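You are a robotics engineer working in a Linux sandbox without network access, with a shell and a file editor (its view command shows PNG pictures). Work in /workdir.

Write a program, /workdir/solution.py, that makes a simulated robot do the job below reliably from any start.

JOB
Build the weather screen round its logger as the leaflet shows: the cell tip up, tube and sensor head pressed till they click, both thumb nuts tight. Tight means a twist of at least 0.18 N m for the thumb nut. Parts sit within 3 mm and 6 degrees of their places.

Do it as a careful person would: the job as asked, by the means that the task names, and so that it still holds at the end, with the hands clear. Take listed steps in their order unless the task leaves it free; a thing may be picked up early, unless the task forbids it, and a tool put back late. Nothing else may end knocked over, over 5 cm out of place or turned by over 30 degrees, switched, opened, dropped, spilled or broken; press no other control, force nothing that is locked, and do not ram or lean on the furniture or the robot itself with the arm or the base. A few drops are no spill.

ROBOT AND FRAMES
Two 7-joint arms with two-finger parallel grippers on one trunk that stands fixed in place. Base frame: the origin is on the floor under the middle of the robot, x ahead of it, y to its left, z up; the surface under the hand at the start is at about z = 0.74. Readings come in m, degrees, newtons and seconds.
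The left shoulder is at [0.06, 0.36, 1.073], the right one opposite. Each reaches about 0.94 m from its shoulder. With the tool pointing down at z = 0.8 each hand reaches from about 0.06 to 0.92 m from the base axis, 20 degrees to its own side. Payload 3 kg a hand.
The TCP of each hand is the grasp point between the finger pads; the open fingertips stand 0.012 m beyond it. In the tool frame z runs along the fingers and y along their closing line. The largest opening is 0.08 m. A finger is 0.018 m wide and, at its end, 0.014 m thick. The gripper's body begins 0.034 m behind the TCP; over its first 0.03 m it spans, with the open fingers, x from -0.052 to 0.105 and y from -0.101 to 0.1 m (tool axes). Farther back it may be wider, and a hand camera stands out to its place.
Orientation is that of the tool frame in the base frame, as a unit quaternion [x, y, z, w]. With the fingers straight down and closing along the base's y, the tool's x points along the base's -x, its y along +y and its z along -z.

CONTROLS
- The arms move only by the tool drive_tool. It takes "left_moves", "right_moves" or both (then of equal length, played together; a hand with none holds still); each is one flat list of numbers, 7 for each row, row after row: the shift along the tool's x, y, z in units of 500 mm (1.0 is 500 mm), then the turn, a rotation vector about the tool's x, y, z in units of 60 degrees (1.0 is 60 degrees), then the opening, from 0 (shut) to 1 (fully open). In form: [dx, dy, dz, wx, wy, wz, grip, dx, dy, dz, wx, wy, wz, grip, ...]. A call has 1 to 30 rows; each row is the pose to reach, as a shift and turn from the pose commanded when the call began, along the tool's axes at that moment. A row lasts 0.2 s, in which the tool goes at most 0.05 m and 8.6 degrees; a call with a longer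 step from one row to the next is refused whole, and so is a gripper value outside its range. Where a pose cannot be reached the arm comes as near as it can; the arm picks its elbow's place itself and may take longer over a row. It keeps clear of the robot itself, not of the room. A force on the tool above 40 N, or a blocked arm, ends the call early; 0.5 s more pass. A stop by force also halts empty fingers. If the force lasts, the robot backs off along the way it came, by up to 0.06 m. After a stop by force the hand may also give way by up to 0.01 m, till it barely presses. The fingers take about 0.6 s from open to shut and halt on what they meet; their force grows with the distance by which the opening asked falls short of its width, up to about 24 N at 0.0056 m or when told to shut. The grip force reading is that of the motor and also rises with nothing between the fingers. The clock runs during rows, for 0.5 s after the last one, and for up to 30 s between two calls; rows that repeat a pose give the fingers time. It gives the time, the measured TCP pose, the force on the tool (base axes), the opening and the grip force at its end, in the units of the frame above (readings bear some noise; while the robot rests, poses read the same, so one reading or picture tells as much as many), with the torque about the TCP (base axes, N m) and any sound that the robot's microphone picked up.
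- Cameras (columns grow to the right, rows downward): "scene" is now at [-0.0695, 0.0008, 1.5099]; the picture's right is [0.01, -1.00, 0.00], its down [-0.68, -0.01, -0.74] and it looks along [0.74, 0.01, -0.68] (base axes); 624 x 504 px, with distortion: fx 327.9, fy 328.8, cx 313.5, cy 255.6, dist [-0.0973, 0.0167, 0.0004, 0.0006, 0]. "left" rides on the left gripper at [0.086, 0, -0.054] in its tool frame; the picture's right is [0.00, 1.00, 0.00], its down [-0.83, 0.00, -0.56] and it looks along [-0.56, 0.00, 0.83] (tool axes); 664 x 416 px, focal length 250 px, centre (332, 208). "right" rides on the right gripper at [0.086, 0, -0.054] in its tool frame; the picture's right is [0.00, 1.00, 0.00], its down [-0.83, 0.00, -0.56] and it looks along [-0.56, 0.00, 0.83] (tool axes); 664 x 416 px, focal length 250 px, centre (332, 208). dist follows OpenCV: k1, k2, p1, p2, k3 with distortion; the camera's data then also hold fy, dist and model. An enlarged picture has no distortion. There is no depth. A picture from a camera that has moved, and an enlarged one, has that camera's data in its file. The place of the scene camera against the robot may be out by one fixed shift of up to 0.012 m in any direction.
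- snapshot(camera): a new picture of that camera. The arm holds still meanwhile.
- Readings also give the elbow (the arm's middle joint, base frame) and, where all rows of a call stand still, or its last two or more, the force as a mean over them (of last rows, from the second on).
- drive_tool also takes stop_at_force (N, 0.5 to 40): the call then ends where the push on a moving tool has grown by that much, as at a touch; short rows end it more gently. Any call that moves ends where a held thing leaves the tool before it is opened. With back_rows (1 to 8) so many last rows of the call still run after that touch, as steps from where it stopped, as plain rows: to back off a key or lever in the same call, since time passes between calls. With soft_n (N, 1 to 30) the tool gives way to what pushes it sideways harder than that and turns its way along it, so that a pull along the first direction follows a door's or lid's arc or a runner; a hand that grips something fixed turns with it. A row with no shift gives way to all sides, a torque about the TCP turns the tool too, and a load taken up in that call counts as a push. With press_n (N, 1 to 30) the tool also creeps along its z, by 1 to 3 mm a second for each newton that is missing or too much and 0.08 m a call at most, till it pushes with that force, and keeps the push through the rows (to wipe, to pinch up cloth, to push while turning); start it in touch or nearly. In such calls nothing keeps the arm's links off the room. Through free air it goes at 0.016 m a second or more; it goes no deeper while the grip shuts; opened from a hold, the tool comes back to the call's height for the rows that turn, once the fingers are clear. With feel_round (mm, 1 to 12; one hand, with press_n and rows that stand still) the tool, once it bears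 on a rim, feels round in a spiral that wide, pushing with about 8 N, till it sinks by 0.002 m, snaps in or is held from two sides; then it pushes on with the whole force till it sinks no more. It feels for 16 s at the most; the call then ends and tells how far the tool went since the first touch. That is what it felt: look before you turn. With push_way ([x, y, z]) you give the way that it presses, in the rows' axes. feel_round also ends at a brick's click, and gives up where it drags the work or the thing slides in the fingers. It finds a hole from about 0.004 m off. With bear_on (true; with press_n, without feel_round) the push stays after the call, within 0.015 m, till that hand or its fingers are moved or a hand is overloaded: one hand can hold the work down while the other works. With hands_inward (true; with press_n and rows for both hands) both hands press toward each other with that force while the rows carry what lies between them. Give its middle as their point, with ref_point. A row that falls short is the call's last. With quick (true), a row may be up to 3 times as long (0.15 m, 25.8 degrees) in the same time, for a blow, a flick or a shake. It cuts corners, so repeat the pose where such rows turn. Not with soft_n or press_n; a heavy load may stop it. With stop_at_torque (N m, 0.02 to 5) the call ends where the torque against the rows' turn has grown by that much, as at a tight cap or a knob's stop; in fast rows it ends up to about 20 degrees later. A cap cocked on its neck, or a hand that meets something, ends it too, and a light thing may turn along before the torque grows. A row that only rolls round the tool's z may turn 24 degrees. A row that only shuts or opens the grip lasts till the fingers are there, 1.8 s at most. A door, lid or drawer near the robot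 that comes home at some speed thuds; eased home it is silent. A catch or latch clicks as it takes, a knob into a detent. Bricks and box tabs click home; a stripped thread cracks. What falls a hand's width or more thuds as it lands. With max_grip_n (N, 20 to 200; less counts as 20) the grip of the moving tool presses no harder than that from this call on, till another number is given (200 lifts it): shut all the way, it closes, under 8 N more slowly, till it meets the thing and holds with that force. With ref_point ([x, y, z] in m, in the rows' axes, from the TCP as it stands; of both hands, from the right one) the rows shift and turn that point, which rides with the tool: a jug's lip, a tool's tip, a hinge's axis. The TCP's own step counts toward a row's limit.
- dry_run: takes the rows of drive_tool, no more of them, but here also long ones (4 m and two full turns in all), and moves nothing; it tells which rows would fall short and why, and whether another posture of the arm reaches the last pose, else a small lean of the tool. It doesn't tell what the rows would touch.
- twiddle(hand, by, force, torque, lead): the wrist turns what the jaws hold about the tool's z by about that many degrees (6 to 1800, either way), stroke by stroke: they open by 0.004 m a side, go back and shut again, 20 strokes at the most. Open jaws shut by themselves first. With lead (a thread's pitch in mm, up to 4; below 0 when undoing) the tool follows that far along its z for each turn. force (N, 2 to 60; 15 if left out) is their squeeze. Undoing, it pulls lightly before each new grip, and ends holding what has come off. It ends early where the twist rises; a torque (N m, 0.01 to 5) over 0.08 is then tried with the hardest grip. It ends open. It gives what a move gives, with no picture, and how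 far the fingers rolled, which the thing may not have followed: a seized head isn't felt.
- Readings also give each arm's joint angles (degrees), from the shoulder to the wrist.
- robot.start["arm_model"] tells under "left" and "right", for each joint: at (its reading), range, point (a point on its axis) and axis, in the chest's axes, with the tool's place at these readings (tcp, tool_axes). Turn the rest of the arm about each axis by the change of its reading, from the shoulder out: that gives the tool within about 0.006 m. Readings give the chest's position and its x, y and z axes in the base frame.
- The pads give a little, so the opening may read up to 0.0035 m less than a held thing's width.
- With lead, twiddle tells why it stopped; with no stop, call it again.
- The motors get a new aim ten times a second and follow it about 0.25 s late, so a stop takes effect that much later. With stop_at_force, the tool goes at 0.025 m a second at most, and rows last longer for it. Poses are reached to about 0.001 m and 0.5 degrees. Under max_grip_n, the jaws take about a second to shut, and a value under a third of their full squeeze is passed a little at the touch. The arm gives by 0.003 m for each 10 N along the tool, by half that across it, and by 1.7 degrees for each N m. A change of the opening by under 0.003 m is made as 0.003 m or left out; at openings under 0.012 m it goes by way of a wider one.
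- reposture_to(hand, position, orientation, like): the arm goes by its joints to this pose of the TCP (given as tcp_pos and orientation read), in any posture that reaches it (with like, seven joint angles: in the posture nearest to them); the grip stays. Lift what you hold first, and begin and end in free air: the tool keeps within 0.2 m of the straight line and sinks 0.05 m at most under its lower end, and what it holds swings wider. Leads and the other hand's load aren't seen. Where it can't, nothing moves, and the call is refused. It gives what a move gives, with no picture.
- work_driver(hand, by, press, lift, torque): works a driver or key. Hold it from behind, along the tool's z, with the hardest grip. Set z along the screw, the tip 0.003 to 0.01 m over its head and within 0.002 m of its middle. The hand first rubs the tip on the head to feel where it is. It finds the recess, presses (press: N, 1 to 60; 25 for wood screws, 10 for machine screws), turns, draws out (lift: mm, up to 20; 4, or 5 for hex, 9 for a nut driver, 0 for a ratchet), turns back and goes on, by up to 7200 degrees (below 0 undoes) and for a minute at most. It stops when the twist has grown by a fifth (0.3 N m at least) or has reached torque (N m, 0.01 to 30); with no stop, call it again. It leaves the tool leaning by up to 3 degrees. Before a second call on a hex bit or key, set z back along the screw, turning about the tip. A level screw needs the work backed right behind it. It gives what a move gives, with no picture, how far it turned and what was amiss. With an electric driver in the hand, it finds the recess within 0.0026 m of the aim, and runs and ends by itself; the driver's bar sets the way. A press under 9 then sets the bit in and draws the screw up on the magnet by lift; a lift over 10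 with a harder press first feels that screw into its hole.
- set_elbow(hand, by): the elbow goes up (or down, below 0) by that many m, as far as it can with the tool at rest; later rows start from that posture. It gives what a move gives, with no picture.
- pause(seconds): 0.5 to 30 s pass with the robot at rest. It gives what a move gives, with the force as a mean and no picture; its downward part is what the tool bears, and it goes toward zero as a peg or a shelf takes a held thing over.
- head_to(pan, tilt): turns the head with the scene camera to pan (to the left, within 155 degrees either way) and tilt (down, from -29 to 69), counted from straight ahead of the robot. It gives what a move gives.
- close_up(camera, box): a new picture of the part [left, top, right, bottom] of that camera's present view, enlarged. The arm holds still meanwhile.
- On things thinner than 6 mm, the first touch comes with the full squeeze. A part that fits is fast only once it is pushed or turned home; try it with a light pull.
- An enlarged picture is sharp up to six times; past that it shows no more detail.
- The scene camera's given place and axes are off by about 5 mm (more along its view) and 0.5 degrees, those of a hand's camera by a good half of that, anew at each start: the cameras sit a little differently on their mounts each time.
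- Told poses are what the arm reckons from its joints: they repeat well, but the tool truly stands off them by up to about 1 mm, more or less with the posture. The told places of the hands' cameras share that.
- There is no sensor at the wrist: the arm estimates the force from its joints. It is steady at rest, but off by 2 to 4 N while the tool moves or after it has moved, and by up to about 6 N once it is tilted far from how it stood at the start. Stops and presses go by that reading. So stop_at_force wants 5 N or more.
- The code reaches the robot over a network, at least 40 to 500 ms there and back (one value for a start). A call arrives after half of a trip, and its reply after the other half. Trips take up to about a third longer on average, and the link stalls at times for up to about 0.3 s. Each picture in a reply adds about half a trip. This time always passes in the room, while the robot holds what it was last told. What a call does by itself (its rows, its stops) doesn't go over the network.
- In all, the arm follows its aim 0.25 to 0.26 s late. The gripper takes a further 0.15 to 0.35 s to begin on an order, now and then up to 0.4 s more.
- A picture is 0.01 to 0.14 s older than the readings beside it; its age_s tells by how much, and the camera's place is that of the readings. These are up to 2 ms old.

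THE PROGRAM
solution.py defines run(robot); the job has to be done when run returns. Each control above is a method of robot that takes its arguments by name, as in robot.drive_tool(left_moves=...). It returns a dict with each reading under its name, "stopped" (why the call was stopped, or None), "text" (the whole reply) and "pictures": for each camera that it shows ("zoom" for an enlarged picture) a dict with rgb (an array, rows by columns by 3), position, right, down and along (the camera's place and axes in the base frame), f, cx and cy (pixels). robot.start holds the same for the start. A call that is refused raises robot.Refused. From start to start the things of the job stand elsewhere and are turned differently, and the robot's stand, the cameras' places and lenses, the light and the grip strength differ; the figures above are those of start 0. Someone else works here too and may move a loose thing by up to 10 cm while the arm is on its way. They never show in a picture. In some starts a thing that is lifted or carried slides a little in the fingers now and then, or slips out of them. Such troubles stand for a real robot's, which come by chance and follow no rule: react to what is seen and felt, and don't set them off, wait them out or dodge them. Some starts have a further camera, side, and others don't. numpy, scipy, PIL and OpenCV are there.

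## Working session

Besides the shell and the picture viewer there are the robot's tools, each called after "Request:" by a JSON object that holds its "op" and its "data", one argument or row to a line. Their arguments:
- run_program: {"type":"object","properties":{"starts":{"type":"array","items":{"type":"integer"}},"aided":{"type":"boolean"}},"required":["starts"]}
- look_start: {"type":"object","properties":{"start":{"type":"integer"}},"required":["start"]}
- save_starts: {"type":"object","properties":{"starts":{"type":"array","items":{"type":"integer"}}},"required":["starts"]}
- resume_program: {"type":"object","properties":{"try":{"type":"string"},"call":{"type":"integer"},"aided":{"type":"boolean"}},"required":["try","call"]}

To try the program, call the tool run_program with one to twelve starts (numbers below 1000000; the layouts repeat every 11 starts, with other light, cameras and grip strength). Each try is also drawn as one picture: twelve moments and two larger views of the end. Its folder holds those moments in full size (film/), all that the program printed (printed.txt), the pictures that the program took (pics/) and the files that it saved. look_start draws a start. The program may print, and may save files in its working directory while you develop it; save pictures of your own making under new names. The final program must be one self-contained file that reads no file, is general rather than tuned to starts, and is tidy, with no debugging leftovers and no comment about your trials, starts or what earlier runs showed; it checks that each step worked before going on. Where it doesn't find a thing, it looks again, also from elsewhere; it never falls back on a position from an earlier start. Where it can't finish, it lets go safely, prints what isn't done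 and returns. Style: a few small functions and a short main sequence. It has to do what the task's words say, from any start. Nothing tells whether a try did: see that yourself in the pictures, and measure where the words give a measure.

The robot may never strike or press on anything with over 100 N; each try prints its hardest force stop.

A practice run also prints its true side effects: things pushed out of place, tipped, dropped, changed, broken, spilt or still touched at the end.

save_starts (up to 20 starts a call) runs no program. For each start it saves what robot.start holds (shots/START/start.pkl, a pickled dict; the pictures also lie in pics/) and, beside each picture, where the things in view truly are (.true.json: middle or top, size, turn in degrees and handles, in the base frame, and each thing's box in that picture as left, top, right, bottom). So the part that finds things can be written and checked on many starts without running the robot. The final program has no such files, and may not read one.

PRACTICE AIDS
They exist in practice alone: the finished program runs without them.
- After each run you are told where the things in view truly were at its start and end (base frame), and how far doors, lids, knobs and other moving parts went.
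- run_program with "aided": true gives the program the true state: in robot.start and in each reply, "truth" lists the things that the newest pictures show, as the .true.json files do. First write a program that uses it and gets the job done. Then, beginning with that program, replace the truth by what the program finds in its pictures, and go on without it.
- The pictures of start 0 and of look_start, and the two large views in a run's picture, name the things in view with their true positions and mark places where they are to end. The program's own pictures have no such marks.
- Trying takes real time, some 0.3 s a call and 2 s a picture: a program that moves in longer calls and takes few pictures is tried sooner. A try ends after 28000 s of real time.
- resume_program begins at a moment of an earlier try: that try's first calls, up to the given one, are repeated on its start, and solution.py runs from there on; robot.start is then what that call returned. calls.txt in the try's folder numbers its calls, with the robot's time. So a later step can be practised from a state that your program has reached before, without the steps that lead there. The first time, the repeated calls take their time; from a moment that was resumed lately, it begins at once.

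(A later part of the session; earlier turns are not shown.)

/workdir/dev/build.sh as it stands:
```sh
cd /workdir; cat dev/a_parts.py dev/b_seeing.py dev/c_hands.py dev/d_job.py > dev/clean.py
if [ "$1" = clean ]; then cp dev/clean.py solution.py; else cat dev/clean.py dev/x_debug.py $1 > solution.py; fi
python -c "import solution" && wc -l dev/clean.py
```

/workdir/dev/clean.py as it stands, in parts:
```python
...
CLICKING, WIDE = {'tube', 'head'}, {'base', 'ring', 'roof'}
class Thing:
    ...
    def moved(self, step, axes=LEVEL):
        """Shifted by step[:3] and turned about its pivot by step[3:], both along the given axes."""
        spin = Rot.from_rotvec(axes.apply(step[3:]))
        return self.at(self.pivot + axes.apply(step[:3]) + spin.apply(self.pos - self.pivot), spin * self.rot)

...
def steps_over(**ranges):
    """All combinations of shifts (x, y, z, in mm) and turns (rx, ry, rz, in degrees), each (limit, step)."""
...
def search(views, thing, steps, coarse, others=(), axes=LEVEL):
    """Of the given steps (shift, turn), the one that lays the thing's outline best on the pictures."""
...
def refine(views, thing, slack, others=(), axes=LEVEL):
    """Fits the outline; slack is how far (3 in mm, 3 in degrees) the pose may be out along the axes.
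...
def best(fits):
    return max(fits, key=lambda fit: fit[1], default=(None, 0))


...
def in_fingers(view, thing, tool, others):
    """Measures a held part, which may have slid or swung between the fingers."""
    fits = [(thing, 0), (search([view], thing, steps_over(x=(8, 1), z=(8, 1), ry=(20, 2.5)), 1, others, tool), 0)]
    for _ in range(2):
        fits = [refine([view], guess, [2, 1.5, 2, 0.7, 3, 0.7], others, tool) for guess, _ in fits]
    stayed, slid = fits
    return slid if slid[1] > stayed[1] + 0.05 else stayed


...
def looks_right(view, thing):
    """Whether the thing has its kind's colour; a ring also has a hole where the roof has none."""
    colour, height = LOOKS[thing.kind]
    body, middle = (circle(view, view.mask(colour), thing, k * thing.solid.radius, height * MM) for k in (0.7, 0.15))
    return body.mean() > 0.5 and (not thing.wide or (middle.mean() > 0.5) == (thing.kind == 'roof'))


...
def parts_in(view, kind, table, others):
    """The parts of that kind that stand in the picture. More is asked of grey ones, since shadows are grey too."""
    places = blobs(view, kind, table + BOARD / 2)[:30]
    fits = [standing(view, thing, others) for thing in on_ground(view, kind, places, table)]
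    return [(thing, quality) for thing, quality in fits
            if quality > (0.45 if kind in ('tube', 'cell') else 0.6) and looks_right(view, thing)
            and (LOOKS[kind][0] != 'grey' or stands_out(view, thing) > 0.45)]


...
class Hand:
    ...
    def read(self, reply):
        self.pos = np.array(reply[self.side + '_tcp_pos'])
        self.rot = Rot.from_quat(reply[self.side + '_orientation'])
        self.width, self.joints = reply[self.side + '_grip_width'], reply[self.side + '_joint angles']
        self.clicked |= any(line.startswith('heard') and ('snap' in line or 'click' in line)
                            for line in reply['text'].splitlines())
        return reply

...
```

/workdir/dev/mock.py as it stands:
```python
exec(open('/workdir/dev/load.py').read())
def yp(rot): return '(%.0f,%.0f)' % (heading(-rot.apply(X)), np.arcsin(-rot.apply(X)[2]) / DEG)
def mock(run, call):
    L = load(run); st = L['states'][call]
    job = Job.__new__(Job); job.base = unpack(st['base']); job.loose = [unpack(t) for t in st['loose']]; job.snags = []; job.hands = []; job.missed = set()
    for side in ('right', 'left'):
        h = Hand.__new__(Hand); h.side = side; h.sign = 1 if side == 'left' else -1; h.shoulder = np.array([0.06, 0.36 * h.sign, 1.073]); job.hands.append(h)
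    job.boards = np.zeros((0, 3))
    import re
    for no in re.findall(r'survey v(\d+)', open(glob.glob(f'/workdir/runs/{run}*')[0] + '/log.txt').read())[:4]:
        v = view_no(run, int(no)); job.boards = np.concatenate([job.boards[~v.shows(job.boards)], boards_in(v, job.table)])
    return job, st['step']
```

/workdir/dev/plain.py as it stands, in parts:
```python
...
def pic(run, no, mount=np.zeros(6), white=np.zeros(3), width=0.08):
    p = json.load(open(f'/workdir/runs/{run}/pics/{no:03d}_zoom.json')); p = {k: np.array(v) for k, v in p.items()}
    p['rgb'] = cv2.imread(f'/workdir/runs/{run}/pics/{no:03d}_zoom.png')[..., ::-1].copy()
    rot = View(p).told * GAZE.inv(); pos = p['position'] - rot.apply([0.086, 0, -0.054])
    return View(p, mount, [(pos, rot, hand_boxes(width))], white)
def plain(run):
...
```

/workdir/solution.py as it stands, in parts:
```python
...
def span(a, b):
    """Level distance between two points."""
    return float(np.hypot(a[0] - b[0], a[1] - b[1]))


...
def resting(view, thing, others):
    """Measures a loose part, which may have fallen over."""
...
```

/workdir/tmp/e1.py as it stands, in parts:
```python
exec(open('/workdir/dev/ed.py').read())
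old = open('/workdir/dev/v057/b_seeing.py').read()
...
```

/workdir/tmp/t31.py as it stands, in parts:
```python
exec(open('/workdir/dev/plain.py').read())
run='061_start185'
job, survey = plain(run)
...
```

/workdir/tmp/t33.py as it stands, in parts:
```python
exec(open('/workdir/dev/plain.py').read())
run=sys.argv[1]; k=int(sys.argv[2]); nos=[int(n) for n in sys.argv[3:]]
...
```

```bash
cd /workdir && cat dev/ed.py && python - <<'E'
exec(open('/workdir/dev/ed.py').read())
s = open(B).read()
old = s[s.index('    fits = [(thing, 0), (search([view], thing, steps_over(x=(8, 1), z=(8, 1)'):s.index('    return slid if slid[1] > stayed[1] + 0.05 else stayed')]
new = '''    def fitted(guess):
        for _ in range(2):
            guess, quality = refine([view], guess, [2, 1.5, 2, 0.7, 3, 0.7], others, tool)
        return guess, quality
    stayed = fitted(thing)
    slid = fitted(search([view], thing, steps_over(x=(8, 1), z=(8, 1), ry=(20, 2.5)), 1, others, tool))
    slid = best([slid] + [fitted(slid[0].moved(step, tool)) for step in steps_over(ry=(4, 8))])
'''
s = s.replace(old, new)
old = '''    return [(thing, quality) for thing, quality in fits
            if quality > (0.45 if kind in ('tube', 'cell') else 0.6) and looks_right(view, thing)
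'''
new = '''    least = 0.45 if kind in ('tube', 'cell') else 0.5 if kind in WIDE else 0.6
    return [(thing, quality) for thing, quality in fits if quality > least and looks_right(view, thing)
'''
assert old in s
s = s.replace(old, new)
open(B, 'w').write(s)
E
python tmp/t33.py 061_start184 14 390 393 397 400 403 | grep held
cat > tmp/t36.py <<'E'
import glob, re, collections, numpy as np
np.set_printoptions(precision=2, suppress=True, linewidth=220)
q = collections.defaultdict(list)
for p in '044 050 052 060'.split():
    for f in glob.glob(f'/workdir/runs/{p}_*/log.txt'):
        for l in open(f):
            m = re.search(r'fit\d+ v\[.*?\] (\w+) q=([\d.]+) (\w+)', l)
            if m: q[m[1], m[3]].append((float(m[2]), f[14:27]))
for k in sorted(q):
    a = sorted(q[k]); print(k, len(a), 'pct', np.percentile([x[0] for x in a], [1, 5, 25, 50]), [(x, r[-4:-1]) for x, r in a[:6]])
E
python tmp/t36.py
```

```text
def sub(path, old, new, count=1):
    s = open(path).read(); assert old in s, (path, old[:60]); open(path, 'w').write(s.replace(old, new, count))
def between(path, a, b, new):
    s = open(path).read(); i = s.index(a); j = s.index(b, i) if b else len(s); open(path, 'w').write(s[:i] + new + s[j:])
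A, B, C, D, XD = (f'/workdir/dev/{n}.py' for n in ('a_parts', 'b_seeing', 'c_hands', 'd_job', 'x_debug'))
390  -> held [ 6.2 -0.8 26.8] [-14.1  -0.1] move [-1.2  1.3  2.9] [0.3 0.9 0. ] pitch 15.220664108233171
393  -> held [ 6.3 -0.7 26.7] [-14.1  -0.1] move [ 0.4 -0.3 -0.4] [-0.2 -0.1  0. ] pitch 14.23200219337879
397  -> held [ 6.4 -0.7 26.8] [-14.1  -0.1] move [ 1.1 -0.4 -0.2] [0.5 3.4 0. ] pitch 17.636723411918304
400  -> held [ 6.3 -0.9 26.7] [-14.1  -0.1] move [-0.2  0.  -0. ] [-0. -0.  0.] pitch 14.241226972054958
403  -> held [ 6.3 -0.7 26.9] [-14.1  -0.1] move [0.3 0.2 0.3] [ 0.1  3.5 -0. ] pitch 17.704079609135576
('align', 'base') 5620 pct [0.   0.4  0.57 0.67] [(0.0, '81/'), (0.0, '81/'), (0.0, '82/'), (0.0, '82/'), (0.0, '82/'), (0.0, '82/')]
('align', 'cell') 116 pct [0.46 0.52 0.62 0.8 ] [(0.45, '164'), (0.46, '164'), (0.48, '136'), (0.49, '92/'), (0.5, '133'), (0.5, '133')]
('align', 'head') 100 pct [0.68 0.7  0.83 0.91] [(0.63, '139'), (0.68, '83/'), (0.68, '86/'), (0.69, '166'), (0.7, '132'), (0.7, '134')]
('align', 'nut') 218 pct [0.6  0.69 0.79 0.86] [(0.58, '81/'), (0.59, '89/'), (0.59, '121'), (0.62, '81/'), (0.62, '92/'), (0.62, '136')]
('align', 'ring') 456 pct [0.48 0.55 0.66 0.71] [(0.39, '139'), (0.41, '139'), (0.41, '139'), (0.42, '139'), (0.48, '83/'), (0.48, '111')]
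('align', 'roof') 118 pct [0.5  0.55 0.68 0.74] [(0.43, '89/'), (0.49, '84/'), (0.53, '132'), (0.54, '110'), (0.54, '111'), (0.55, '88/')]
('align', 'spacer') 1032 pct [0.7  0.76 0.88 0.96] [(0.47, '89/'), (0.48, '139'), (0.54, '139'), (0.59, '139'), (0.62, '139'), (0.64, '115')]
('align', 'tube') 116 pct [0.62 0.7  0.81 0.88] [(0.6, '92/'), (0.61, '173'), (0.65, '164'), (0.67, '134'), (0.68, '81/'), (0.69, '137')]
('anchor', 'base') 146 pct [0.46 0.51 0.65 0.75] [(0.45, '81/'), (0.46, '105'), (0.47, '82/'), (0.47, '88/'), (0.47, '105'), (0.49, '89/')]
('caught', 'ring') 3 pct [0.15 0.18 0.34 0.54] [(0.14, '165'), (0.54, '166'), (0.55, '166')]
('height_of', 'cell') 12 pct [0.79 0.81 0.84 0.88] [(0.79, '87/'), (0.82, '81/'), (0.82, '83/'), (0.85, '84/'), (0.85, '88/'), (0.88, '85/')]
('height_of', 'head') 12 pct [0.8  0.81 0.84 0.87] [(0.8, '88/'), (0.81, '82/'), (0.83, '90/'), (0.85, '87/'), (0.85, '89/'), (0.87, '86/')]
('height_of', 'nut') 49 pct [0.49 0.66 0.77 0.82] [(0.35, '81/'), (0.65, '88/'), (0.65, '89/'), (0.67, '88/'), (0.69, '81/'), (0.71, '81/')]
('height_of', 'ring') 56 pct [0.09 0.09 0.75 0.79] [(0.08, '84/'), (0.09, '86/'), (0.09, '86/'), (0.09, '86/'), (0.09, '92/'), (0.1, '84/')]
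('height_of', 'roof') 12 pct [0.61 0.62 0.71 0.73] [(0.61, '91/'), (0.63, '84/'), (0.68, '89/'), (0.72, '81/'), (0.72, '82/'), (0.72, '85/')]
('height_of', 'spacer') 120 pct [0.68 0.74 0.86 0.93] [(0.65, '92/'), (0.67, '89/'), (0.7, '89/'), (0.72, '89/'), (0.72, '90/'), (0.72, '90/')]
('height_of', 'tube') 12 pct [0.62 0.62 0.69 0.73] [(0.62, '89/'), (0.62, '92/'), (0.67, '90/'), (0.7, '86/'), (0.71, '83/'), (0.73, '81/')]
('in_fingers', 'cell') 232 pct [0.76 0.85 0.94 0.96] [(0.53, '81/'), (0.59, '81/'), (0.76, '129'), (0.76, '167'), (0.77, '129'), (0.77, '129')]
('in_fingers', 'head') 200 pct [0.73 0.77 0.95 0.97] [(0.52, '171'), (0.54, '171'), (0.73, '82/'), (0.73, '109'), (0.73, '109'), (0.75, '82/')]
('in_fingers', 'nut') 436 pct [0.68 0.86 0.93 0.94] [(0.42, '129'), (0.54, '171'), (0.57, '171'), (0.6, '86/'), (0.67, '81/'), (0.69, '171')]
('in_fingers', 'ring') 916 pct [0.57 0.63 0.69 0.72] [(0.28, '138'), (0.29, '84/'), (0.31, '139'), (0.35, '138'), (0.36, '139'), (0.4, '110')]
('in_fingers', 'roof') 236 pct [0.6  0.67 0.71 0.74] [(0.6, '105'), (0.6, '105'), (0.6, '105'), (0.6, '105'), (0.66, '110'), (0.66, '110')]
('in_fingers', 'spacer') 2064 pct [0.73 0.94 0.97 1.  ] [(0.08, '171'), (0.18, '81/'), (0.18, '81/'), (0.25, '81/'), (0.28, '171'), (0.28, '171')]
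('in_fingers', 'tube') 232 pct [0.4  0.85 0.89 0.92] [(0.37, '129'), (0.38, '129'), (0.4, '168'), (0.41, '168'), (0.55, '171'), (0.58, '171')]
('is_home', 'cell') 36 pct [0.71 0.76 0.85 0.9 ] [(0.68, '106'), (0.76, '110'), (0.76, '135'), (0.79, '129'), (0.79, '171'), (0.82, '132')]
('is_home', 'head') 36 pct [0.63 0.68 0.76 0.81] [(0.62, '139'), (0.66, '114'), (0.69, '137'), (0.71, '106'), (0.72, '113'), (0.73, '116')]
('is_home', 'nut') 149 pct [0.09 0.35 0.83 0.87] [(0.07, '169'), (0.07, '169'), (0.11, '169'), (0.12, '169'), (0.13, '169'), (0.13, '169')]
('is_home', 'ring') 150 pct [0.08 0.69 0.77 0.8 ] [(0.05, '134'), (0.06, '134'), (0.1, '165'), (0.11, '165'), (0.14, '166'), (0.18, '166')]
('is_home', 'roof') 36 pct [0.67 0.69 0.77 0.79] [(0.66, '110'), (0.68, '136'), (0.7, '166'), (0.71, '106'), (0.71, '133'), (0.73, '132')]
('is_home', 'spacer') 362 pct [0.71 0.77 0.85 0.93] [(0.09, '172'), (0.19, '172'), (0.7, '113'), (0.71, '111'), (0.71, '134'), (0.71, '174')]
('is_home', 'tube') 38 pct [0.11 0.51 0.64 0.72] [(0.1, '164'), (0.14, '164'), (0.58, '105'), (0.59, '131'), (0.59, '169'), (0.61, '166')]
('locate', 'base') 214 pct [0.33 0.35 0.4  0.67] [(0.31, '110'), (0.32, '107'), (0.33, '81/'), (0.33, '88/'), (0.34, '88/'), (0.34, '90/')]
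('lying', 'cell') 2 pct [0.79 0.79 0.79 0.8 ] [(0.79, '135'), (0.8, '135')]
('lying', 'nut') 16 pct [0.63 0.64 0.73 0.79] [(0.63, '169'), (0.64, '169'), (0.68, '169'), (0.69, '169'), (0.74, '169'), (0.75, '169')]
('lying', 'ring') 1 pct [0.64 0.64 0.64 0.64] [(0.64, '134')]
('lying', 'roof') 1 pct [0.64 0.64 0.64 0.64] [(0.64, '105')]
('lying', 'spacer') 2 pct [0.56 0.56 0.58 0.59] [(0.56, '172'), (0.63, '172')]
('standing', 'base') 352 pct [0.11 0.12 0.15 0.18] [(0.07, '134'), (0.08, '88/'), (0.08, '134'), (0.1, '129'), (0.11, '88/'), (0.11, '89/')]
('standing', 'cell') 48 pct [0.76 0.78 0.86 0.91] [(0.75, '110'), (0.77, '134'), (0.78, '130'), (0.79, '81/'), (0.82, '139'), (0.82, '174')]
('standing', 'head') 49 pct [0.46 0.8  0.89 0.92] [(0.21, '168'), (0.73, '81/'), (0.79, '111'), (0.81, '110'), (0.83, '171'), (0.84, '136')]
('standing', 'nut') 96 pct [0.71 0.74 0.77 0.8 ] [(0.71, '110'), (0.71, '139'), (0.74, '107'), (0.74, '130'), (0.74, '139'), (0.74, '165')]
('standing', 'ring') 199 pct [0.68 0.71 0.75 0.76] [(0.04, '138'), (0.68, '92/'), (0.68, '106'), (0.68, '107'), (0.69, '110'), (0.69, '139')]
('standing', 'roof') 48 pct [0.58 0.6  0.68 0.71] [(0.58, '105'), (0.58, '121'), (0.6, '111'), (0.6, '114'), (0.6, '139'), (0.61, '81/')]
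('standing', 'spacer') 481 pct [0.92 0.97 1.   1.  ] [(0.91, '86/'), (0.91, '121'), (0.91, '173'), (0.92, '92/'), (0.92, '121'), (0.92, '130')]
('standing', 'tube') 49 pct [0.71 0.73 0.78 0.8 ] [(0.7, '105'), (0.73, '81/'), (0.73, '83/'), (0.73, '116'), (0.76, '86/'), (0.76, '110')]
('tighten', 'nut') 470 pct [0.6  0.66 0.73 0.78] [(0.55, '89/'), (0.58, '84/'), (0.58, '135'), (0.59, '89/'), (0.59, '133'), (0.6, '86/')]
```

```bash
cd /workdir && python tmp/t33.py 061_start185 8 251 | grep fit; python tmp/t33.py 061_start185 11 329 | grep fit; python tmp/t33.py 061_start185 2 113 | grep fit; python tmp/t33.py 061_start185 17 450 | grep fit; cat > tmp/t37.py <<'E'
exec(open('/workdir/dev/plain.py').read())
run='061_start185'
job, survey = plain(run)
R, L = job.hands
for h, nos in (R, (23, 25)), (L, (47, 49)):
    for no in nos: survey(h, no)
print([(t.kind) for t in job.loose])
for h, no in (L, 103), (L, 171), (L, 243), (L, 321), (R, 441):
    v = pic(run, no, h.mount, h.white, 0.076)
    t = min([t for t in job.loose if t.wide], key=lambda t: span(t.pos, v.hands[0][0]))
    s, q = resting(v, t, [job.base]); print(no, t.kind, s.pos*1000, s.lean, q)
E
python tmp/t37.py; sh dev/build.sh clean; mkdir -p dev/v062 && cp dev/[abcd]_*.py dev/v062/; awk 'length>120' solution.py; diff runs/061_start176/solution.py solution.py
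```

```text
251 fit [ 4.9  0.3 27.1] [-10.1   0.1] 0.68
251 fit [ 4.9  0.3 27.1] [-10.1   0.1] 0.68
329 fit [ 7.2  0.5 27. ] [-14.5   0. ] 0.73
329 fit [ 7.2  0.5 27. ] [-14.5   0.1] 0.72
113 fit [ 7.2  0.3 26.3] [-14.6   0.4] 0.72
113 fit [ 7.2  0.3 26.3] [-14.6   0.4] 0.72
450 fit [22.6 -0.3 31.6] [-32.9   0.4] 0.79
450 fit [22.6 -0.3 31.6] [-32.9   0.4] 0.79
['spacer', 'spacer', 'spacer', 'spacer', 'spacer', 'spacer', 'spacer', 'spacer', 'spacer', 'spacer', 'cell', 'head', 'nut', 'nut', 'tube', 'roof', 'ring', 'ring', 'ring', 'ring']
103 ring [655.5 349.8 741. ] 0.0 0.7358490566037735
171 ring [849.  377.2 740.9] 0.0 0.7515723270440252
243 ring [670.  171.7 740.8] 0.0 0.7089783281733746
321 ring [838.3 171.1 740.9] 0.0 0.7823343848580442
441 roof [ 912.9 -172.7  741.4] 0.0 0.7689075630252101
1330 dev/clean.py
546,549c546,552
<     fits = [(thing, 0), (search([view], thing, steps_over(x=(8, 1), z=(8, 1), ry=(20, 2.5)), 1, others, tool), 0)]
<     for _ in range(2):
<         fits = [refine([view], guess, [2, 1.5, 2, 0.7, 3, 0.7], others, tool) for guess, _ in fits]
<     stayed, slid = fits
---
>     def fitted(guess):
>         for _ in range(2):
>             guess, quality = refine([view], guess, [2, 1.5, 2, 0.7, 3, 0.7], others, tool)
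>         return guess, quality
>     stayed = fitted(thing)
>     slid = fitted(search([view], thing, steps_over(x=(8, 1), z=(8, 1), ry=(20, 2.5)), 1, others, tool))
>     slid = best([slid] + [fitted(slid[0].moved(step, tool)) for step in steps_over(ry=(4, 8))])
588,589c591,592
<     return [(thing, quality) for thing, quality in fits
<             if quality > (0.45 if kind in ('tube', 'cell') else 0.6) and looks_right(view, thing)
---
>     least = 0.45 if kind in ('tube', 'cell') else 0.5 if kind in WIDE else 0.6
>     return [(thing, quality) for thing, quality in fits if quality > least and looks_right(view, thing)
```

Request:
{"op": "run_program", "data": {
  "starts": [188,189,190,191,192,193,194,195,196,197,198,199]
}}

```text
start 188: the program ran to its end; ended at 1107 s after 495 calls; force stops 0; side effects: none; picture: runs/062_start188/film.png
truly, at the start (base frame, m): screen base middle [0.779, -0.007, 0.808], turned -94.0 degrees; louvre ring middle [0.675, 0.17, 0.752], turned -82.0 degrees; louvre ring middle [0.659, 0.363, 0.752], turned -94.0 degrees; louvre ring middle [0.866, 0.173, 0.752], turned -73.0 degrees; louvre ring middle [0.826, 0.351, 0.752], turned -78.0 degrees; screen roof middle [0.807, -0.199, 0.759], turned -79.0 degrees; spacer middle [0.633, -0.134, 0.757], turned -94.0 degrees; spacer middle [0.63, -0.184, 0.757], turned -94.0 degrees; spacer middle [0.626, -0.234, 0.757], turned -94.0 degrees; spacer middle [0.622, -0.284, 0.757], turned -94.0 degrees; spacer middle [0.618, -0.334, 0.757], turned -94.0 degrees; spacer middle [0.683, -0.138, 0.757], turned -94.0 degrees; spacer middle [0.679, -0.188, 0.757], turned -94.0 degrees; spacer middle [0.676, -0.238, 0.757], turned -94.0 degrees; spacer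 middle [0.672, -0.288, 0.757], turned -94.0 degrees; spacer middle [0.668, -0.337, 0.757], turned -94.0 degrees
truly, at the end (base frame, m): screen base middle [0.779, -0.007, 0.808], turned -94.0 degrees; louvre ring middle [0.78, -0.008, 0.805], turned -94.0 degrees; louvre ring middle [0.779, -0.008, 0.842], turned -94.0 degrees; louvre ring middle [0.779, -0.007, 0.787], turned -94.0 degrees; louvre ring middle [0.779, -0.007, 0.824], turned -94.0 degrees; screen roof middle [0.779, -0.007, 0.868], turned -94.0 degrees; spacer middle [0.775, -0.05, 0.779], turned -86.0 degrees; spacer middle [0.776, -0.05, 0.797], turned -96.0 degrees; spacer middle [0.776, -0.05, 0.816], turned -97.0 degrees; spacer middle [0.776, -0.05, 0.834], turned -94.0 degrees; spacer middle [0.776, -0.05, 0.853], turned -98.0 degrees; spacer middle [0.782, 0.036, 0.779], turned -97.0 degrees; spacer middle [0.783, 0.036, 0.797], turned -96.0 degrees; spacer middle [0.782, 0.035, 0.816], turned -97.0 degrees; spacer middle [0.782, 0.036, 0.834], turned -98.0 degrees; spacer middle [0.782, 0.036, 0.853], turned -98.0 degrees
The weather screen is built.

start 189: the program ran to its end; ended at 1190 s after 486 calls; force stops 0; side effects: none; picture: runs/062_start189/film.png
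truly, at the start (base frame, m): screen base middle [0.745, -0.024, 0.808], turned -98.0 degrees; louvre ring middle [0.665, 0.161, 0.752], turned -89.0 degrees; louvre ring middle [0.677, 0.346, 0.752], turned -97.0 degrees; louvre ring middle [0.896, 0.171, 0.752], turned -69.0 degrees; louvre ring middle [0.854, 0.384, 0.752], turned -101.0 degrees; screen roof middle [0.85, -0.205, 0.759], turned -106.0 degrees; spacer middle [0.603, -0.189, 0.757], turned -89.0 degrees; spacer middle [0.604, -0.239, 0.757], turned -89.0 degrees; spacer middle [0.605, -0.289, 0.757], turned -89.0 degrees; spacer middle [0.606, -0.339, 0.757], turned -89.0 degrees; spacer middle [0.607, -0.389, 0.757], turned -89.0 degrees; spacer middle [0.653, -0.188, 0.757], turned -89.0 degrees; spacer middle [0.654, -0.238, 0.757], turned -89.0 degrees; spacer middle [0.655, -0.288, 0.757], turned -89.0 degrees; spacer middle [0.656, -0.338, 0.757], turned -89.0 degrees; spacer middle [0.657, -0.388, 0.757], turned -89.0 degrees
truly, at the end (base frame, m): screen base middle [0.744, -0.023, 0.808], turned -99.0 degrees; louvre ring middle [0.745, -0.024, 0.787], turned -99.0 degrees; louvre ring middle [0.745, -0.023, 0.824], turned -99.0 degrees; louvre ring middle [0.745, -0.023, 0.805], turned -99.0 degrees; louvre ring middle [0.745, -0.023, 0.842], turned -99.0 degrees; screen roof middle [0.744, -0.023, 0.868], turned -100.0 degrees; spacer middle [0.738, -0.066, 0.779], turned -99.0 degrees; spacer middle [0.751, 0.019, 0.779], turned -98.0 degrees; spacer middle [0.751, 0.019, 0.797], turned -99.0 degrees; logger cell middle [0.745, -0.023, 0.863], turned -92.0 degrees; logger tube middle [0.744, -0.023, 0.818], turned -93.0 degrees; thumb nut middle [0.751, 0.019, 0.882], turned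 -133.0 degrees; thumb nut middle [0.738, -0.066, 0.882], turned -145.0 degrees; spacer board middle [0.63, -0.287, 0.747], turned -89.0 degrees; logger board middle [0.837, -0.379, 0.753], turned -83.0 degrees
The weather screen is built.

start 190: the program ran to its end; ended at 1304 s after 536 calls; force stops 0; side effects: none; picture: runs/062_start190/film.png
truly, at the start (base frame, m): screen base middle [0.77, -0.018, 0.808], turned -96.0 degrees; louvre ring middle [0.649, 0.16, 0.752], turned -82.0 degrees; louvre ring middle [0.669, 0.331, 0.752], turned -102.0 degrees; louvre ring middle [0.839, 0.166, 0.752], turned -78.0 degrees; louvre ring middle [0.856, 0.366, 0.752], turned -94.0 degrees; screen roof middle [0.848, -0.204, 0.759], turned -90.0 degrees; spacer middle [0.643, -0.163, 0.757], turned -100.0 degrees; spacer middle [0.634, -0.213, 0.757], turned -100.0 degrees; spacer middle [0.625, -0.262, 0.757], turned -100.0 degrees; spacer middle [0.616, -0.311, 0.757], turned -100.0 degrees; spacer middle [0.607, -0.36, 0.757], turned -100.0 degrees; spacer middle [0.693, -0.172, 0.757], turned -100.0 degrees; spacer middle [0.683, -0.222, 0.757], turned -100.0 degrees; spacer middle [0.674, -0.271, 0.757], turned -100.0 degrees; spacer middle [0.665, -0.32, 0.757], turned -100.0 degrees; spacer middle [0.656, -0.369, 0.757], turned -100.0 degrees
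truly, at the end (base frame, m): screen base middle [0.77, -0.017, 0.808], turned -96.0 degrees; louvre ring middle [0.77, -0.017, 0.805], turned -96.0 degrees; louvre ring middle [0.769, -0.018, 0.824], turned -96.0 degrees; louvre ring middle [0.77, -0.018, 0.787], turned -96.0 degrees; louvre ring middle [0.77, -0.018, 0.842], turned -97.0 degrees; screen roof middle [0.77, -0.016, 0.868], turned -97.0 degrees; spacer middle [0.765, -0.06, 0.779], turned -106.0 degrees; spacer middle [0.765, -0.06, 0.797], turned -98.0 degrees; spacer middle [0.765, -0.06, 0.816], turned -97.0 degrees; spacer middle [0.765, -0.06, 0.834], turned -98.0 degrees; spacer middle [0.774, 0.025, 0.779], turned -111.0 degrees; spacer middle [0.774, 0.026, 0.797], turned -106.0 degrees; spacer middle [0.774, 0.026, 0.816], turned -105.0 degrees; spacer middle [0.775, 0.025, 0.834], turned -106.0 degrees; logger cell middle [0.77, -0.018, 0.863], turned -123.0 degrees; logger tube middle [0.77, -0.017, 0.818], turned -124.0 degrees
The weather screen is built.

start 191: the program ran to its end; ended at 1076 s after 507 calls; force stops 0; side effects: none; picture: runs/062_start191/film.png
truly, at the start (base frame, m): screen base middle [0.744, -0.012, 0.808], turned -79.0 degrees; louvre ring middle [0.647, 0.179, 0.752], turned -88.0 degrees; louvre ring middle [0.668, 0.364, 0.752], turned -122.0 degrees; louvre ring middle [0.835, 0.158, 0.752], turned -89.0 degrees; louvre ring middle [0.877, 0.33, 0.752], turned -103.0 degrees; screen roof middle [0.846, -0.205, 0.759], turned -105.0 degrees; spacer middle [0.625, -0.188, 0.757], turned -85.0 degrees; spacer middle [0.629, -0.238, 0.757], turned -85.0 degrees; spacer middle [0.634, -0.288, 0.757], turned -85.0 degrees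; spacer middle [0.639, -0.337, 0.757], turned -85.0 degrees; spacer middle [0.643, -0.387, 0.757], turned -85.0 degrees; spacer middle [0.675, -0.183, 0.757], turned -85.0 degrees; spacer middle [0.679, -0.233, 0.757], turned -85.0 degrees; spacer middle [0.684, -0.283, 0.757], turned -85.0 degrees; spacer middle [0.688, -0.333, 0.757], turned -85.0 degrees; spacer middle [0.693, -0.383, 0.757], turned -85.0 degrees
truly, at the end (base frame, m): screen base middle [0.744, -0.012, 0.808], turned -79.0 degrees; louvre ring middle [0.744, -0.012, 0.805], turned -79.0 degrees; louvre ring middle [0.744, -0.012, 0.842], turned -80.0 degrees; louvre ring middle [0.744, -0.012, 0.787], turned -79.0 degrees; louvre ring middle [0.744, -0.012, 0.824], turned -79.0 degrees; screen roof middle [0.744, -0.011, 0.868], turned -79.0 degrees; spacer middle [0.752, -0.054, 0.779], turned -79.0 degrees; spacer middle [0.752, -0.054, 0.797], turned -75.0 degrees; spacer middle [0.752, -0.054, 0.816], turned -77.0 degrees; spacer middle [0.752, -0.055, 0.834], turned -76.0 degrees; spacer middle [0.752, -0.054, 0.853], turned -79.0 degrees; spacer middle [0.736, 0.03, 0.779], turned -80.0 degrees; spacer middle [0.736, 0.03, 0.797], turned -81.0 degrees; spacer middle [0.736, 0.03, 0.816], turned -77.0 degrees; spacer middle [0.735, 0.03, 0.834], turned -77.0 degrees; spacer middle [0.736, 0.03, 0.853], turned -76.0 degrees
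The weather screen is built.

start 192: the program ran to its end; ended at 1092 s after 487 calls; force stops 0; side effects: none; picture: runs/062_start192/film.png
truly, at the start (base frame, m): screen base middle [0.746, -0.009, 0.808], turned -89.0 degrees; louvre ring middle [0.658, 0.167, 0.752], turned -76.0 degrees; louvre ring middle [0.673, 0.339, 0.752], turned -93.0 degrees; louvre ring middle [0.84, 0.164, 0.752], turned -75.0 degrees; louvre ring middle [0.869, 0.375, 0.752], turned -79.0 degrees; screen roof middle [0.791, -0.255, 0.759], turned -90.0 degrees; spacer middle [0.617, -0.209, 0.757], turned -91.0 degrees; spacer middle [0.616, -0.259, 0.757], turned -91.0 degrees; spacer middle [0.615, -0.309, 0.757], turned -91.0 degrees; spacer middle [0.614, -0.359, 0.757], turned -91.0 degrees; spacer middle [0.613, -0.409, 0.757], turned -91.0 degrees; spacer middle [0.667, -0.21, 0.757], turned -91.0 degrees; spacer middle [0.666, -0.26, 0.757], turned -91.0 degrees; spacer middle [0.665, -0.31, 0.757], turned -91.0 degrees; spacer middle [0.664, -0.36, 0.757], turned -91.0 degrees; spacer middle [0.663, -0.41, 0.757], turned -91.0 degrees
truly, at the end (base frame, m): screen base middle [0.746, -0.009, 0.808], turned -90.0 degrees; louvre ring middle [0.746, -0.008, 0.787], turned -89.0 degrees; louvre ring middle [0.746, -0.008, 0.824], turned -90.0 degrees; louvre ring middle [0.746, -0.008, 0.805], turned -89.0 degrees; louvre ring middle [0.746, -0.008, 0.842], turned -90.0 degrees; screen roof middle [0.745, -0.008, 0.868], turned -90.0 degrees; spacer middle [0.746, -0.051, 0.779], turned -88.0 degrees; spacer middle [0.746, -0.051, 0.797], turned -90.0 degrees; spacer middle [0.746, -0.052, 0.816], turned -90.0 degrees; spacer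 middle [0.745, 0.034, 0.779], turned -90.0 degrees; spacer middle [0.746, 0.034, 0.797], turned -91.0 degrees; spacer middle [0.745, 0.034, 0.816], turned -84.0 degrees; spacer middle [0.746, 0.034, 0.834], turned -90.0 degrees; logger cell middle [0.746, -0.008, 0.863], turned -86.0 degrees; logger tube middle [0.746, -0.009, 0.818], turned -88.0 degrees; sensor head middle [0.746, -0.009, 0.869], turned -87.0 degrees
The weather screen is built.

start 193: the program ran to its end; ended at 1152 s after 490 calls; force stops 0; side effects: none; picture: runs/062_start193/film.png
truly, at the start (base frame, m): screen base middle [0.788, -0.019, 0.808], turned -79.0 degrees; louvre ring middle [0.667, 0.161, 0.752], turned -80.0 degrees; louvre ring middle [0.666, 0.337, 0.752], turned -98.0 degrees; louvre ring middle [0.845, 0.17, 0.752], turned -70.0 degrees; louvre ring middle [0.826, 0.366, 0.752], turned -83.0 degrees; screen roof middle [0.809, -0.203, 0.759], turned -77.0 degrees; spacer middle [0.607, -0.129, 0.757], turned -88.0 degrees; spacer middle [0.609, -0.179, 0.757], turned -88.0 degrees; spacer middle [0.611, -0.229, 0.757], turned -88.0 degrees; spacer middle [0.613, -0.279, 0.757], turned -88.0 degrees; spacer middle [0.615, -0.329, 0.757], turned -88.0 degrees; spacer middle [0.657, -0.127, 0.757], turned -88.0 degrees; spacer middle [0.659, -0.177, 0.757], turned -88.0 degrees; spacer middle [0.661, -0.227, 0.757], turned -88.0 degrees; spacer middle [0.663, -0.277, 0.757], turned -88.0 degrees; spacer middle [0.665, -0.327, 0.757], turned -88.0 degrees
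truly, at the end (base frame, m): screen base middle [0.788, -0.019, 0.808], turned -79.0 degrees; louvre ring middle [0.788, -0.018, 0.805], turned -79.0 degrees; louvre ring middle [0.788, -0.018, 0.824], turned -78.0 degrees; louvre ring middle [0.788, -0.018, 0.787], turned -78.0 degrees; louvre ring middle [0.788, -0.019, 0.842], turned -78.0 degrees; screen roof middle [0.789, -0.018, 0.868], turned -79.0 degrees; spacer middle [0.78, 0.023, 0.797], turned -75.0 degrees; spacer middle [0.796, -0.061, 0.797], turned -76.0 degrees; spacer middle [0.796, -0.061, 0.816], turned -77.0 degrees; spacer middle [0.796, -0.061, 0.834], turned -79.0 degrees; spacer middle [0.796, -0.061, 0.853], turned -79.0 degrees; spacer middle [0.78, 0.023, 0.779], turned -104.0 degrees; spacer middle [0.796, -0.061, 0.779], turned -79.0 degrees; spacer middle [0.78, 0.024, 0.816], turned -79.0 degrees; spacer middle [0.78, 0.023, 0.834], turned -79.0 degrees; spacer middle [0.78, 0.024, 0.853], turned -78.0 degrees
The weather screen is built.

start 194: the program ran to its end; ended at 1247 s after 482 calls; force stops 0; side effects: none; picture: runs/062_start194/film.png
truly, at the start (base frame, m): screen base middle [0.746, -0.009, 0.808], turned -84.0 degrees; louvre ring middle [0.675, 0.17, 0.752], turned -82.0 degrees; louvre ring middle [0.688, 0.368, 0.752], turned -90.0 degrees; louvre ring middle [0.845, 0.17, 0.752], turned -70.0 degrees; louvre ring middle [0.851, 0.389, 0.752], turned -76.0 degrees; screen roof middle [0.859, -0.219, 0.759], turned -81.0 degrees; spacer middle [0.656, -0.149, 0.757], turned -97.0 degrees; spacer middle [0.651, -0.199, 0.757], turned -97.0 degrees; spacer middle [0.645, -0.249, 0.757], turned -97.0 degrees; spacer middle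 [0.639, -0.298, 0.757], turned -97.0 degrees; spacer middle [0.634, -0.348, 0.757], turned -97.0 degrees; spacer middle [0.706, -0.155, 0.757], turned -97.0 degrees; spacer middle [0.7, -0.205, 0.757], turned -97.0 degrees; spacer middle [0.695, -0.254, 0.757], turned -97.0 degrees; spacer middle [0.689, -0.304, 0.757], turned -97.0 degrees; spacer middle [0.683, -0.354, 0.757], turned -97.0 degrees
truly, at the end (base frame, m): screen base middle [0.745, -0.009, 0.808], turned -83.0 degrees; louvre ring middle [0.746, -0.009, 0.787], turned -83.0 degrees; louvre ring middle [0.745, -0.01, 0.824], turned -83.0 degrees; louvre ring middle [0.746, -0.009, 0.805], turned -83.0 degrees; louvre ring middle [0.745, -0.01, 0.842], turned -83.0 degrees; screen roof middle [0.745, -0.008, 0.868], turned -83.0 degrees; spacer middle [0.751, -0.052, 0.779], turned -87.0 degrees; spacer middle [0.75, -0.051, 0.797], turned -89.0 degrees; spacer middle [0.75, -0.052, 0.816], turned -81.0 degrees; spacer middle [0.751, -0.052, 0.834], turned -94.0 degrees; spacer middle [0.75, -0.052, 0.853], turned -89.0 degrees; spacer middle [0.74, 0.033, 0.779], turned -89.0 degrees; spacer middle [0.739, 0.034, 0.797], turned -89.0 degrees; spacer middle [0.74, 0.034, 0.816], turned -87.0 degrees; spacer middle [0.74, 0.033, 0.834], turned -85.0 degrees; spacer middle [0.74, 0.034, 0.853], turned -92.0 degrees
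The weather screen is built.

start 195: the program ran to its end; ended at 1638 s after 838 calls; force stops 0; side effects: none; picture: runs/062_start195/film.png
truly, at the start (base frame, m): screen base middle [0.743, -0.029, 0.808], turned -89.0 degrees; louvre ring middle [0.645, 0.143, 0.752], turned -78.0 degrees; louvre ring middle [0.689, 0.346, 0.752], turned -91.0 degrees; louvre ring middle [0.84, 0.16, 0.752], turned -90.0 degrees; louvre ring middle [0.912, 0.319, 0.752], turned -80.0 degrees; screen roof middle [0.818, -0.226, 0.759], turned -60.0 degrees; spacer middle [0.627, -0.169, 0.757], turned -91.0 degrees; spacer middle [0.626, -0.219, 0.757], turned -91.0 degrees; spacer middle [0.626, -0.269, 0.757], turned -91.0 degrees; spacer middle [0.625, -0.319, 0.757], turned -91.0 degrees; spacer middle [0.625, -0.369, 0.757], turned -91.0 degrees; spacer middle [0.677, -0.17, 0.757], turned -91.0 degrees; spacer middle [0.676, -0.22, 0.757], turned -91.0 degrees; spacer middle [0.676, -0.27, 0.757], turned -91.0 degrees; spacer middle [0.675, -0.32, 0.757], turned -91.0 degrees; spacer middle [0.675, -0.37, 0.757], turned -91.0 degrees
truly, at the end (base frame, m): screen base middle [0.743, -0.029, 0.808], turned -89.0 degrees; louvre ring middle [0.743, -0.029, 0.787], turned -88.0 degrees; louvre ring middle [0.743, -0.029, 0.823], turned -89.0 degrees; louvre ring middle [0.743, -0.029, 0.805], turned -88.0 degrees; louvre ring middle [0.742, -0.029, 0.841], turned -89.0 degrees; screen roof middle [0.743, -0.029, 0.867], turned -90.0 degrees; spacer middle [0.743, -0.072, 0.779], turned -89.0 degrees; spacer middle [0.743, -0.072, 0.797], turned -89.0 degrees; spacer middle [0.744, -0.072, 0.816], turned -93.0 degrees; spacer middle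 [0.743, -0.072, 0.834], turned -90.0 degrees; spacer middle [0.744, -0.072, 0.852], turned -90.0 degrees; spacer middle [0.742, 0.014, 0.779], turned -90.0 degrees; spacer middle [0.742, 0.014, 0.797], turned -89.0 degrees; spacer middle [0.742, 0.014, 0.816], turned -89.0 degrees; spacer middle [0.742, 0.014, 0.834], turned -90.0 degrees; spacer middle [0.742, 0.014, 0.852], turned -91.0 degrees
Stopped: no nut was found within reach. Not done: fit nut, fit nut, tighten nut, tighten nut

start 196: the program ran to its end; ended at 1259 s after 547 calls; force stops 0; side effects: none; picture: runs/062_start196/film.png
truly, at the start (base frame, m): screen base middle [0.754, -0.026, 0.808], turned -102.0 degrees; louvre ring middle [0.671, 0.172, 0.752], turned -92.0 degrees; louvre ring middle [0.656, 0.35, 0.752], turned -105.0 degrees; louvre ring middle [0.839, 0.171, 0.752], turned -69.0 degrees; louvre ring middle [0.85, 0.378, 0.752], turned -101.0 degrees; screen roof middle [0.913, -0.172, 0.759], turned -89.0 degrees; spacer middle [0.646, -0.201, 0.757], turned -100.0 degrees; spacer middle [0.638, -0.25, 0.757], turned -100.0 degrees; spacer middle [0.629, -0.299, 0.757], turned -100.0 degrees; spacer middle [0.621, -0.349, 0.757], turned -100.0 degrees; spacer middle [0.613, -0.398, 0.757], turned -100.0 degrees; spacer middle [0.695, -0.209, 0.757], turned -100.0 degrees; spacer middle [0.687, -0.258, 0.757], turned -100.0 degrees; spacer middle [0.679, -0.308, 0.757], turned -100.0 degrees; spacer middle [0.67, -0.357, 0.757], turned -100.0 degrees; spacer middle [0.662, -0.406, 0.757], turned -100.0 degrees
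truly, at the end (base frame, m): screen base middle [0.754, -0.026, 0.808], turned -102.0 degrees; louvre ring middle [0.754, -0.027, 0.805], turned -103.0 degrees; louvre ring middle [0.754, -0.025, 0.824], turned -102.0 degrees; louvre ring middle [0.754, -0.025, 0.787], turned -102.0 degrees; louvre ring middle [0.754, -0.025, 0.842], turned -103.0 degrees; screen roof middle [0.754, -0.026, 0.868], turned -103.0 degrees; spacer middle [0.745, -0.068, 0.779], turned -111.0 degrees; spacer middle [0.744, -0.068, 0.797], turned -110.0 degrees; spacer middle [0.744, -0.068, 0.816], turned -111.0 degrees; spacer middle [0.763, 0.016, 0.779], turned -99.0 degrees; spacer middle [0.763, 0.016, 0.797], turned -112.0 degrees; spacer middle [0.763, 0.016, 0.816], turned -112.0 degrees; logger cell middle [0.754, -0.026, 0.863], turned -98.0 degrees; logger tube middle [0.754, -0.026, 0.818], turned -90.0 degrees; thumb nut middle [0.763, 0.016, 0.882], turned -112.0 degrees; thumb nut middle [0.744, -0.068, 0.882], turned -119.0 degrees
The weather screen is built.

start 197: the program ran to its end; ended at 1150 s after 490 calls; force stops 0; side effects: none; picture: runs/062_start197/film.png
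truly, at the start (base frame, m): screen base middle [0.742, -0.019, 0.808], turned -92.0 degrees; louvre ring middle [0.647, 0.152, 0.752], turned -85.0 degrees; louvre ring middle [0.668, 0.37, 0.752], turned -120.0 degrees; louvre ring middle [0.828, 0.156, 0.752], turned -74.0 degrees; louvre ring middle [0.855, 0.376, 0.752], turned -91.0 degrees; screen roof middle [0.88, -0.247, 0.759], turned -100.0 degrees; spacer middle [0.658, -0.186, 0.757], turned -98.0 degrees; spacer middle [0.651, -0.235, 0.757], turned -98.0 degrees; spacer middle [0.644, -0.285, 0.757], turned -98.0 degrees; spacer middle [0.637, -0.334, 0.757], turned -98.0 degrees; spacer middle [0.63, -0.384, 0.757], turned -98.0 degrees; spacer middle [0.707, -0.193, 0.757], turned -98.0 degrees; spacer middle [0.7, -0.242, 0.757], turned -98.0 degrees; spacer middle [0.693, -0.292, 0.757], turned -98.0 degrees; spacer middle [0.686, -0.341, 0.757], turned -98.0 degrees; spacer middle [0.679, -0.391, 0.757], turned -98.0 degrees
truly, at the end (base frame, m): screen base middle [0.742, -0.019, 0.808], turned -92.0 degrees; louvre ring middle [0.743, -0.018, 0.805], turned -92.0 degrees; louvre ring middle [0.742, -0.019, 0.824], turned -92.0 degrees; louvre ring middle [0.742, -0.019, 0.787], turned -92.0 degrees; louvre ring middle [0.742, -0.019, 0.842], turned -92.0 degrees; screen roof middle [0.743, -0.018, 0.868], turned -92.0 degrees; spacer middle [0.741, -0.062, 0.779], turned -99.0 degrees; spacer middle [0.741, -0.062, 0.797], turned -99.0 degrees; spacer middle [0.741, -0.062, 0.816], turned -99.0 degrees; spacer middle [0.744, 0.024, 0.779], turned -79.0 degrees; spacer middle [0.744, 0.024, 0.797], turned -99.0 degrees; spacer middle [0.744, 0.024, 0.816], turned -90.0 degrees;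 logger cell middle [0.742, -0.019, 0.863], turned -92.0 degrees; logger tube middle [0.742, -0.019, 0.818], turned -92.0 degrees; thumb nut middle [0.744, 0.024, 0.882], turned -114.0 degrees; thumb nut middle [0.741, -0.062, 0.882], turned -121.0 degrees
The weather screen is built.

start 198: the program ran to its end; ended at 1190 s after 493 calls; force stops 0; side effects: none; picture: runs/062_start198/film.png
truly, at the start (base frame, m): screen base middle [0.764, -0.023, 0.808], turned -74.0 degrees; louvre ring middle [0.648, 0.175, 0.752], turned -85.0 degrees; louvre ring middle [0.671, 0.38, 0.752], turned -109.0 degrees; louvre ring middle [0.82, 0.162, 0.752], turned -72.0 degrees; louvre ring middle [0.86, 0.353, 0.752], turned -105.0 degrees; screen roof middle [0.806, -0.226, 0.759], turned -79.0 degrees; spacer middle [0.603, -0.176, 0.757], turned -87.0 degrees; spacer middle [0.606, -0.226, 0.757], turned -87.0 degrees; spacer middle [0.609, -0.276, 0.757], turned -87.0 degrees; spacer middle [0.612, -0.326, 0.757], turned -87.0 degrees; spacer middle [0.615, -0.376, 0.757], turned -87.0 degrees; spacer middle [0.653, -0.173, 0.757], turned -87.0 degrees; spacer middle [0.656, -0.223, 0.757], turned -87.0 degrees; spacer middle [0.659, -0.273, 0.757], turned -87.0 degrees; spacer middle [0.662, -0.323, 0.757], turned -87.0 degrees; spacer middle [0.665, -0.373, 0.757], turned -87.0 degrees
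truly, at the end (base frame, m): screen base middle [0.764, -0.023, 0.808], turned -74.0 degrees; louvre ring middle [0.764, -0.022, 0.805], turned -74.0 degrees; louvre ring middle [0.764, -0.022, 0.842], turned -75.0 degrees; louvre ring middle [0.764, -0.022, 0.787], turned -74.0 degrees; louvre ring middle [0.764, -0.023, 0.824], turned -74.0 degrees; screen roof middle [0.764, -0.022, 0.868], turned -74.0 degrees; spacer middle [0.776, -0.064, 0.779], turned -72.0 degrees; spacer middle [0.775, -0.064, 0.797], turned -71.0 degrees; spacer middle [0.753, 0.019, 0.779], turned -74.0 degrees; spacer middle [0.752, 0.018, 0.797], turned -67.0 degrees; spacer middle [0.753, 0.018, 0.816], turned -72.0 degrees; logger tube middle [0.764, -0.023, 0.818], turned -71.0 degrees; thumb nut middle [0.752, 0.019, 0.882], turned -131.0 degrees; thumb nut middle [0.775, -0.064, 0.882], turned -107.0 degrees; spacer board middle [0.634, -0.275, 0.747], turned -87.0 degrees; logger board middle [0.824, -0.386, 0.753], turned -85.0 degrees
The weather screen is built.

start 199: the program ran to its end; ended at 1073 s after 489 calls; force stops 0; side effects: none; picture: runs/062_start199/film.png
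truly, at the start (base frame, m): screen base middle [0.779, -0.007, 0.808], turned -94.0 degrees; louvre ring middle [0.675, 0.17, 0.752], turned -82.0 degrees; louvre ring middle [0.659, 0.363, 0.752], turned -94.0 degrees; louvre ring middle [0.866, 0.173, 0.752], turned -73.0 degrees; louvre ring middle [0.826, 0.351, 0.752], turned -78.0 degrees; screen roof middle [0.807, -0.199, 0.759], turned -79.0 degrees; spacer middle [0.633, -0.134, 0.757], turned -94.0 degrees; spacer middle [0.63, -0.184, 0.757], turned -94.0 degrees; spacer middle [0.626, -0.234, 0.757], turned -94.0 degrees; spacer middle [0.622, -0.284, 0.757], turned -94.0 degrees; spacer middle [0.618, -0.334, 0.757], turned -94.0 degrees; spacer middle [0.683, -0.138, 0.757], turned -94.0 degrees; spacer middle [0.679, -0.188, 0.757], turned -94.0 degrees; spacer middle [0.676, -0.238, 0.757], turned -94.0 degrees; spacer middle [0.672, -0.288, 0.757], turned -94.0 degrees; spacer middle [0.668, -0.337, 0.757], turned -94.0 degrees
truly, at the end (base frame, m): screen base middle [0.779, -0.007, 0.808], turned -94.0 degrees; louvre ring middle [0.779, -0.006, 0.805], turned -94.0 degrees; louvre ring middle [0.779, -0.007, 0.842], turned -94.0 degrees; louvre ring middle [0.779, -0.007, 0.787], turned -94.0 degrees; louvre ring middle [0.779, -0.007, 0.824], turned -94.0 degrees; screen roof middle [0.779, -0.006, 0.868], turned -95.0 degrees; spacer middle [0.776, -0.049, 0.779], turned -98.0 degrees; spacer middle [0.776, -0.05, 0.797], turned -98.0 degrees; spacer middle [0.776, -0.05, 0.816], turned -103.0 degrees; spacer middle [0.776, -0.049, 0.834], turned -98.0 degrees; spacer middle [0.782, 0.036, 0.779], turned -98.0 degrees; spacer middle [0.782, 0.036, 0.797], turned -98.0 degrees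; spacer middle [0.782, 0.036, 0.816], turned -99.0 degrees; spacer middle [0.782, 0.036, 0.834], turned -98.0 degrees; spacer middle [0.782, 0.036, 0.853], turned -96.0 degrees; logger cell middle [0.779, -0.007, 0.863], turned -117.0 degrees
The weather screen is built.
```

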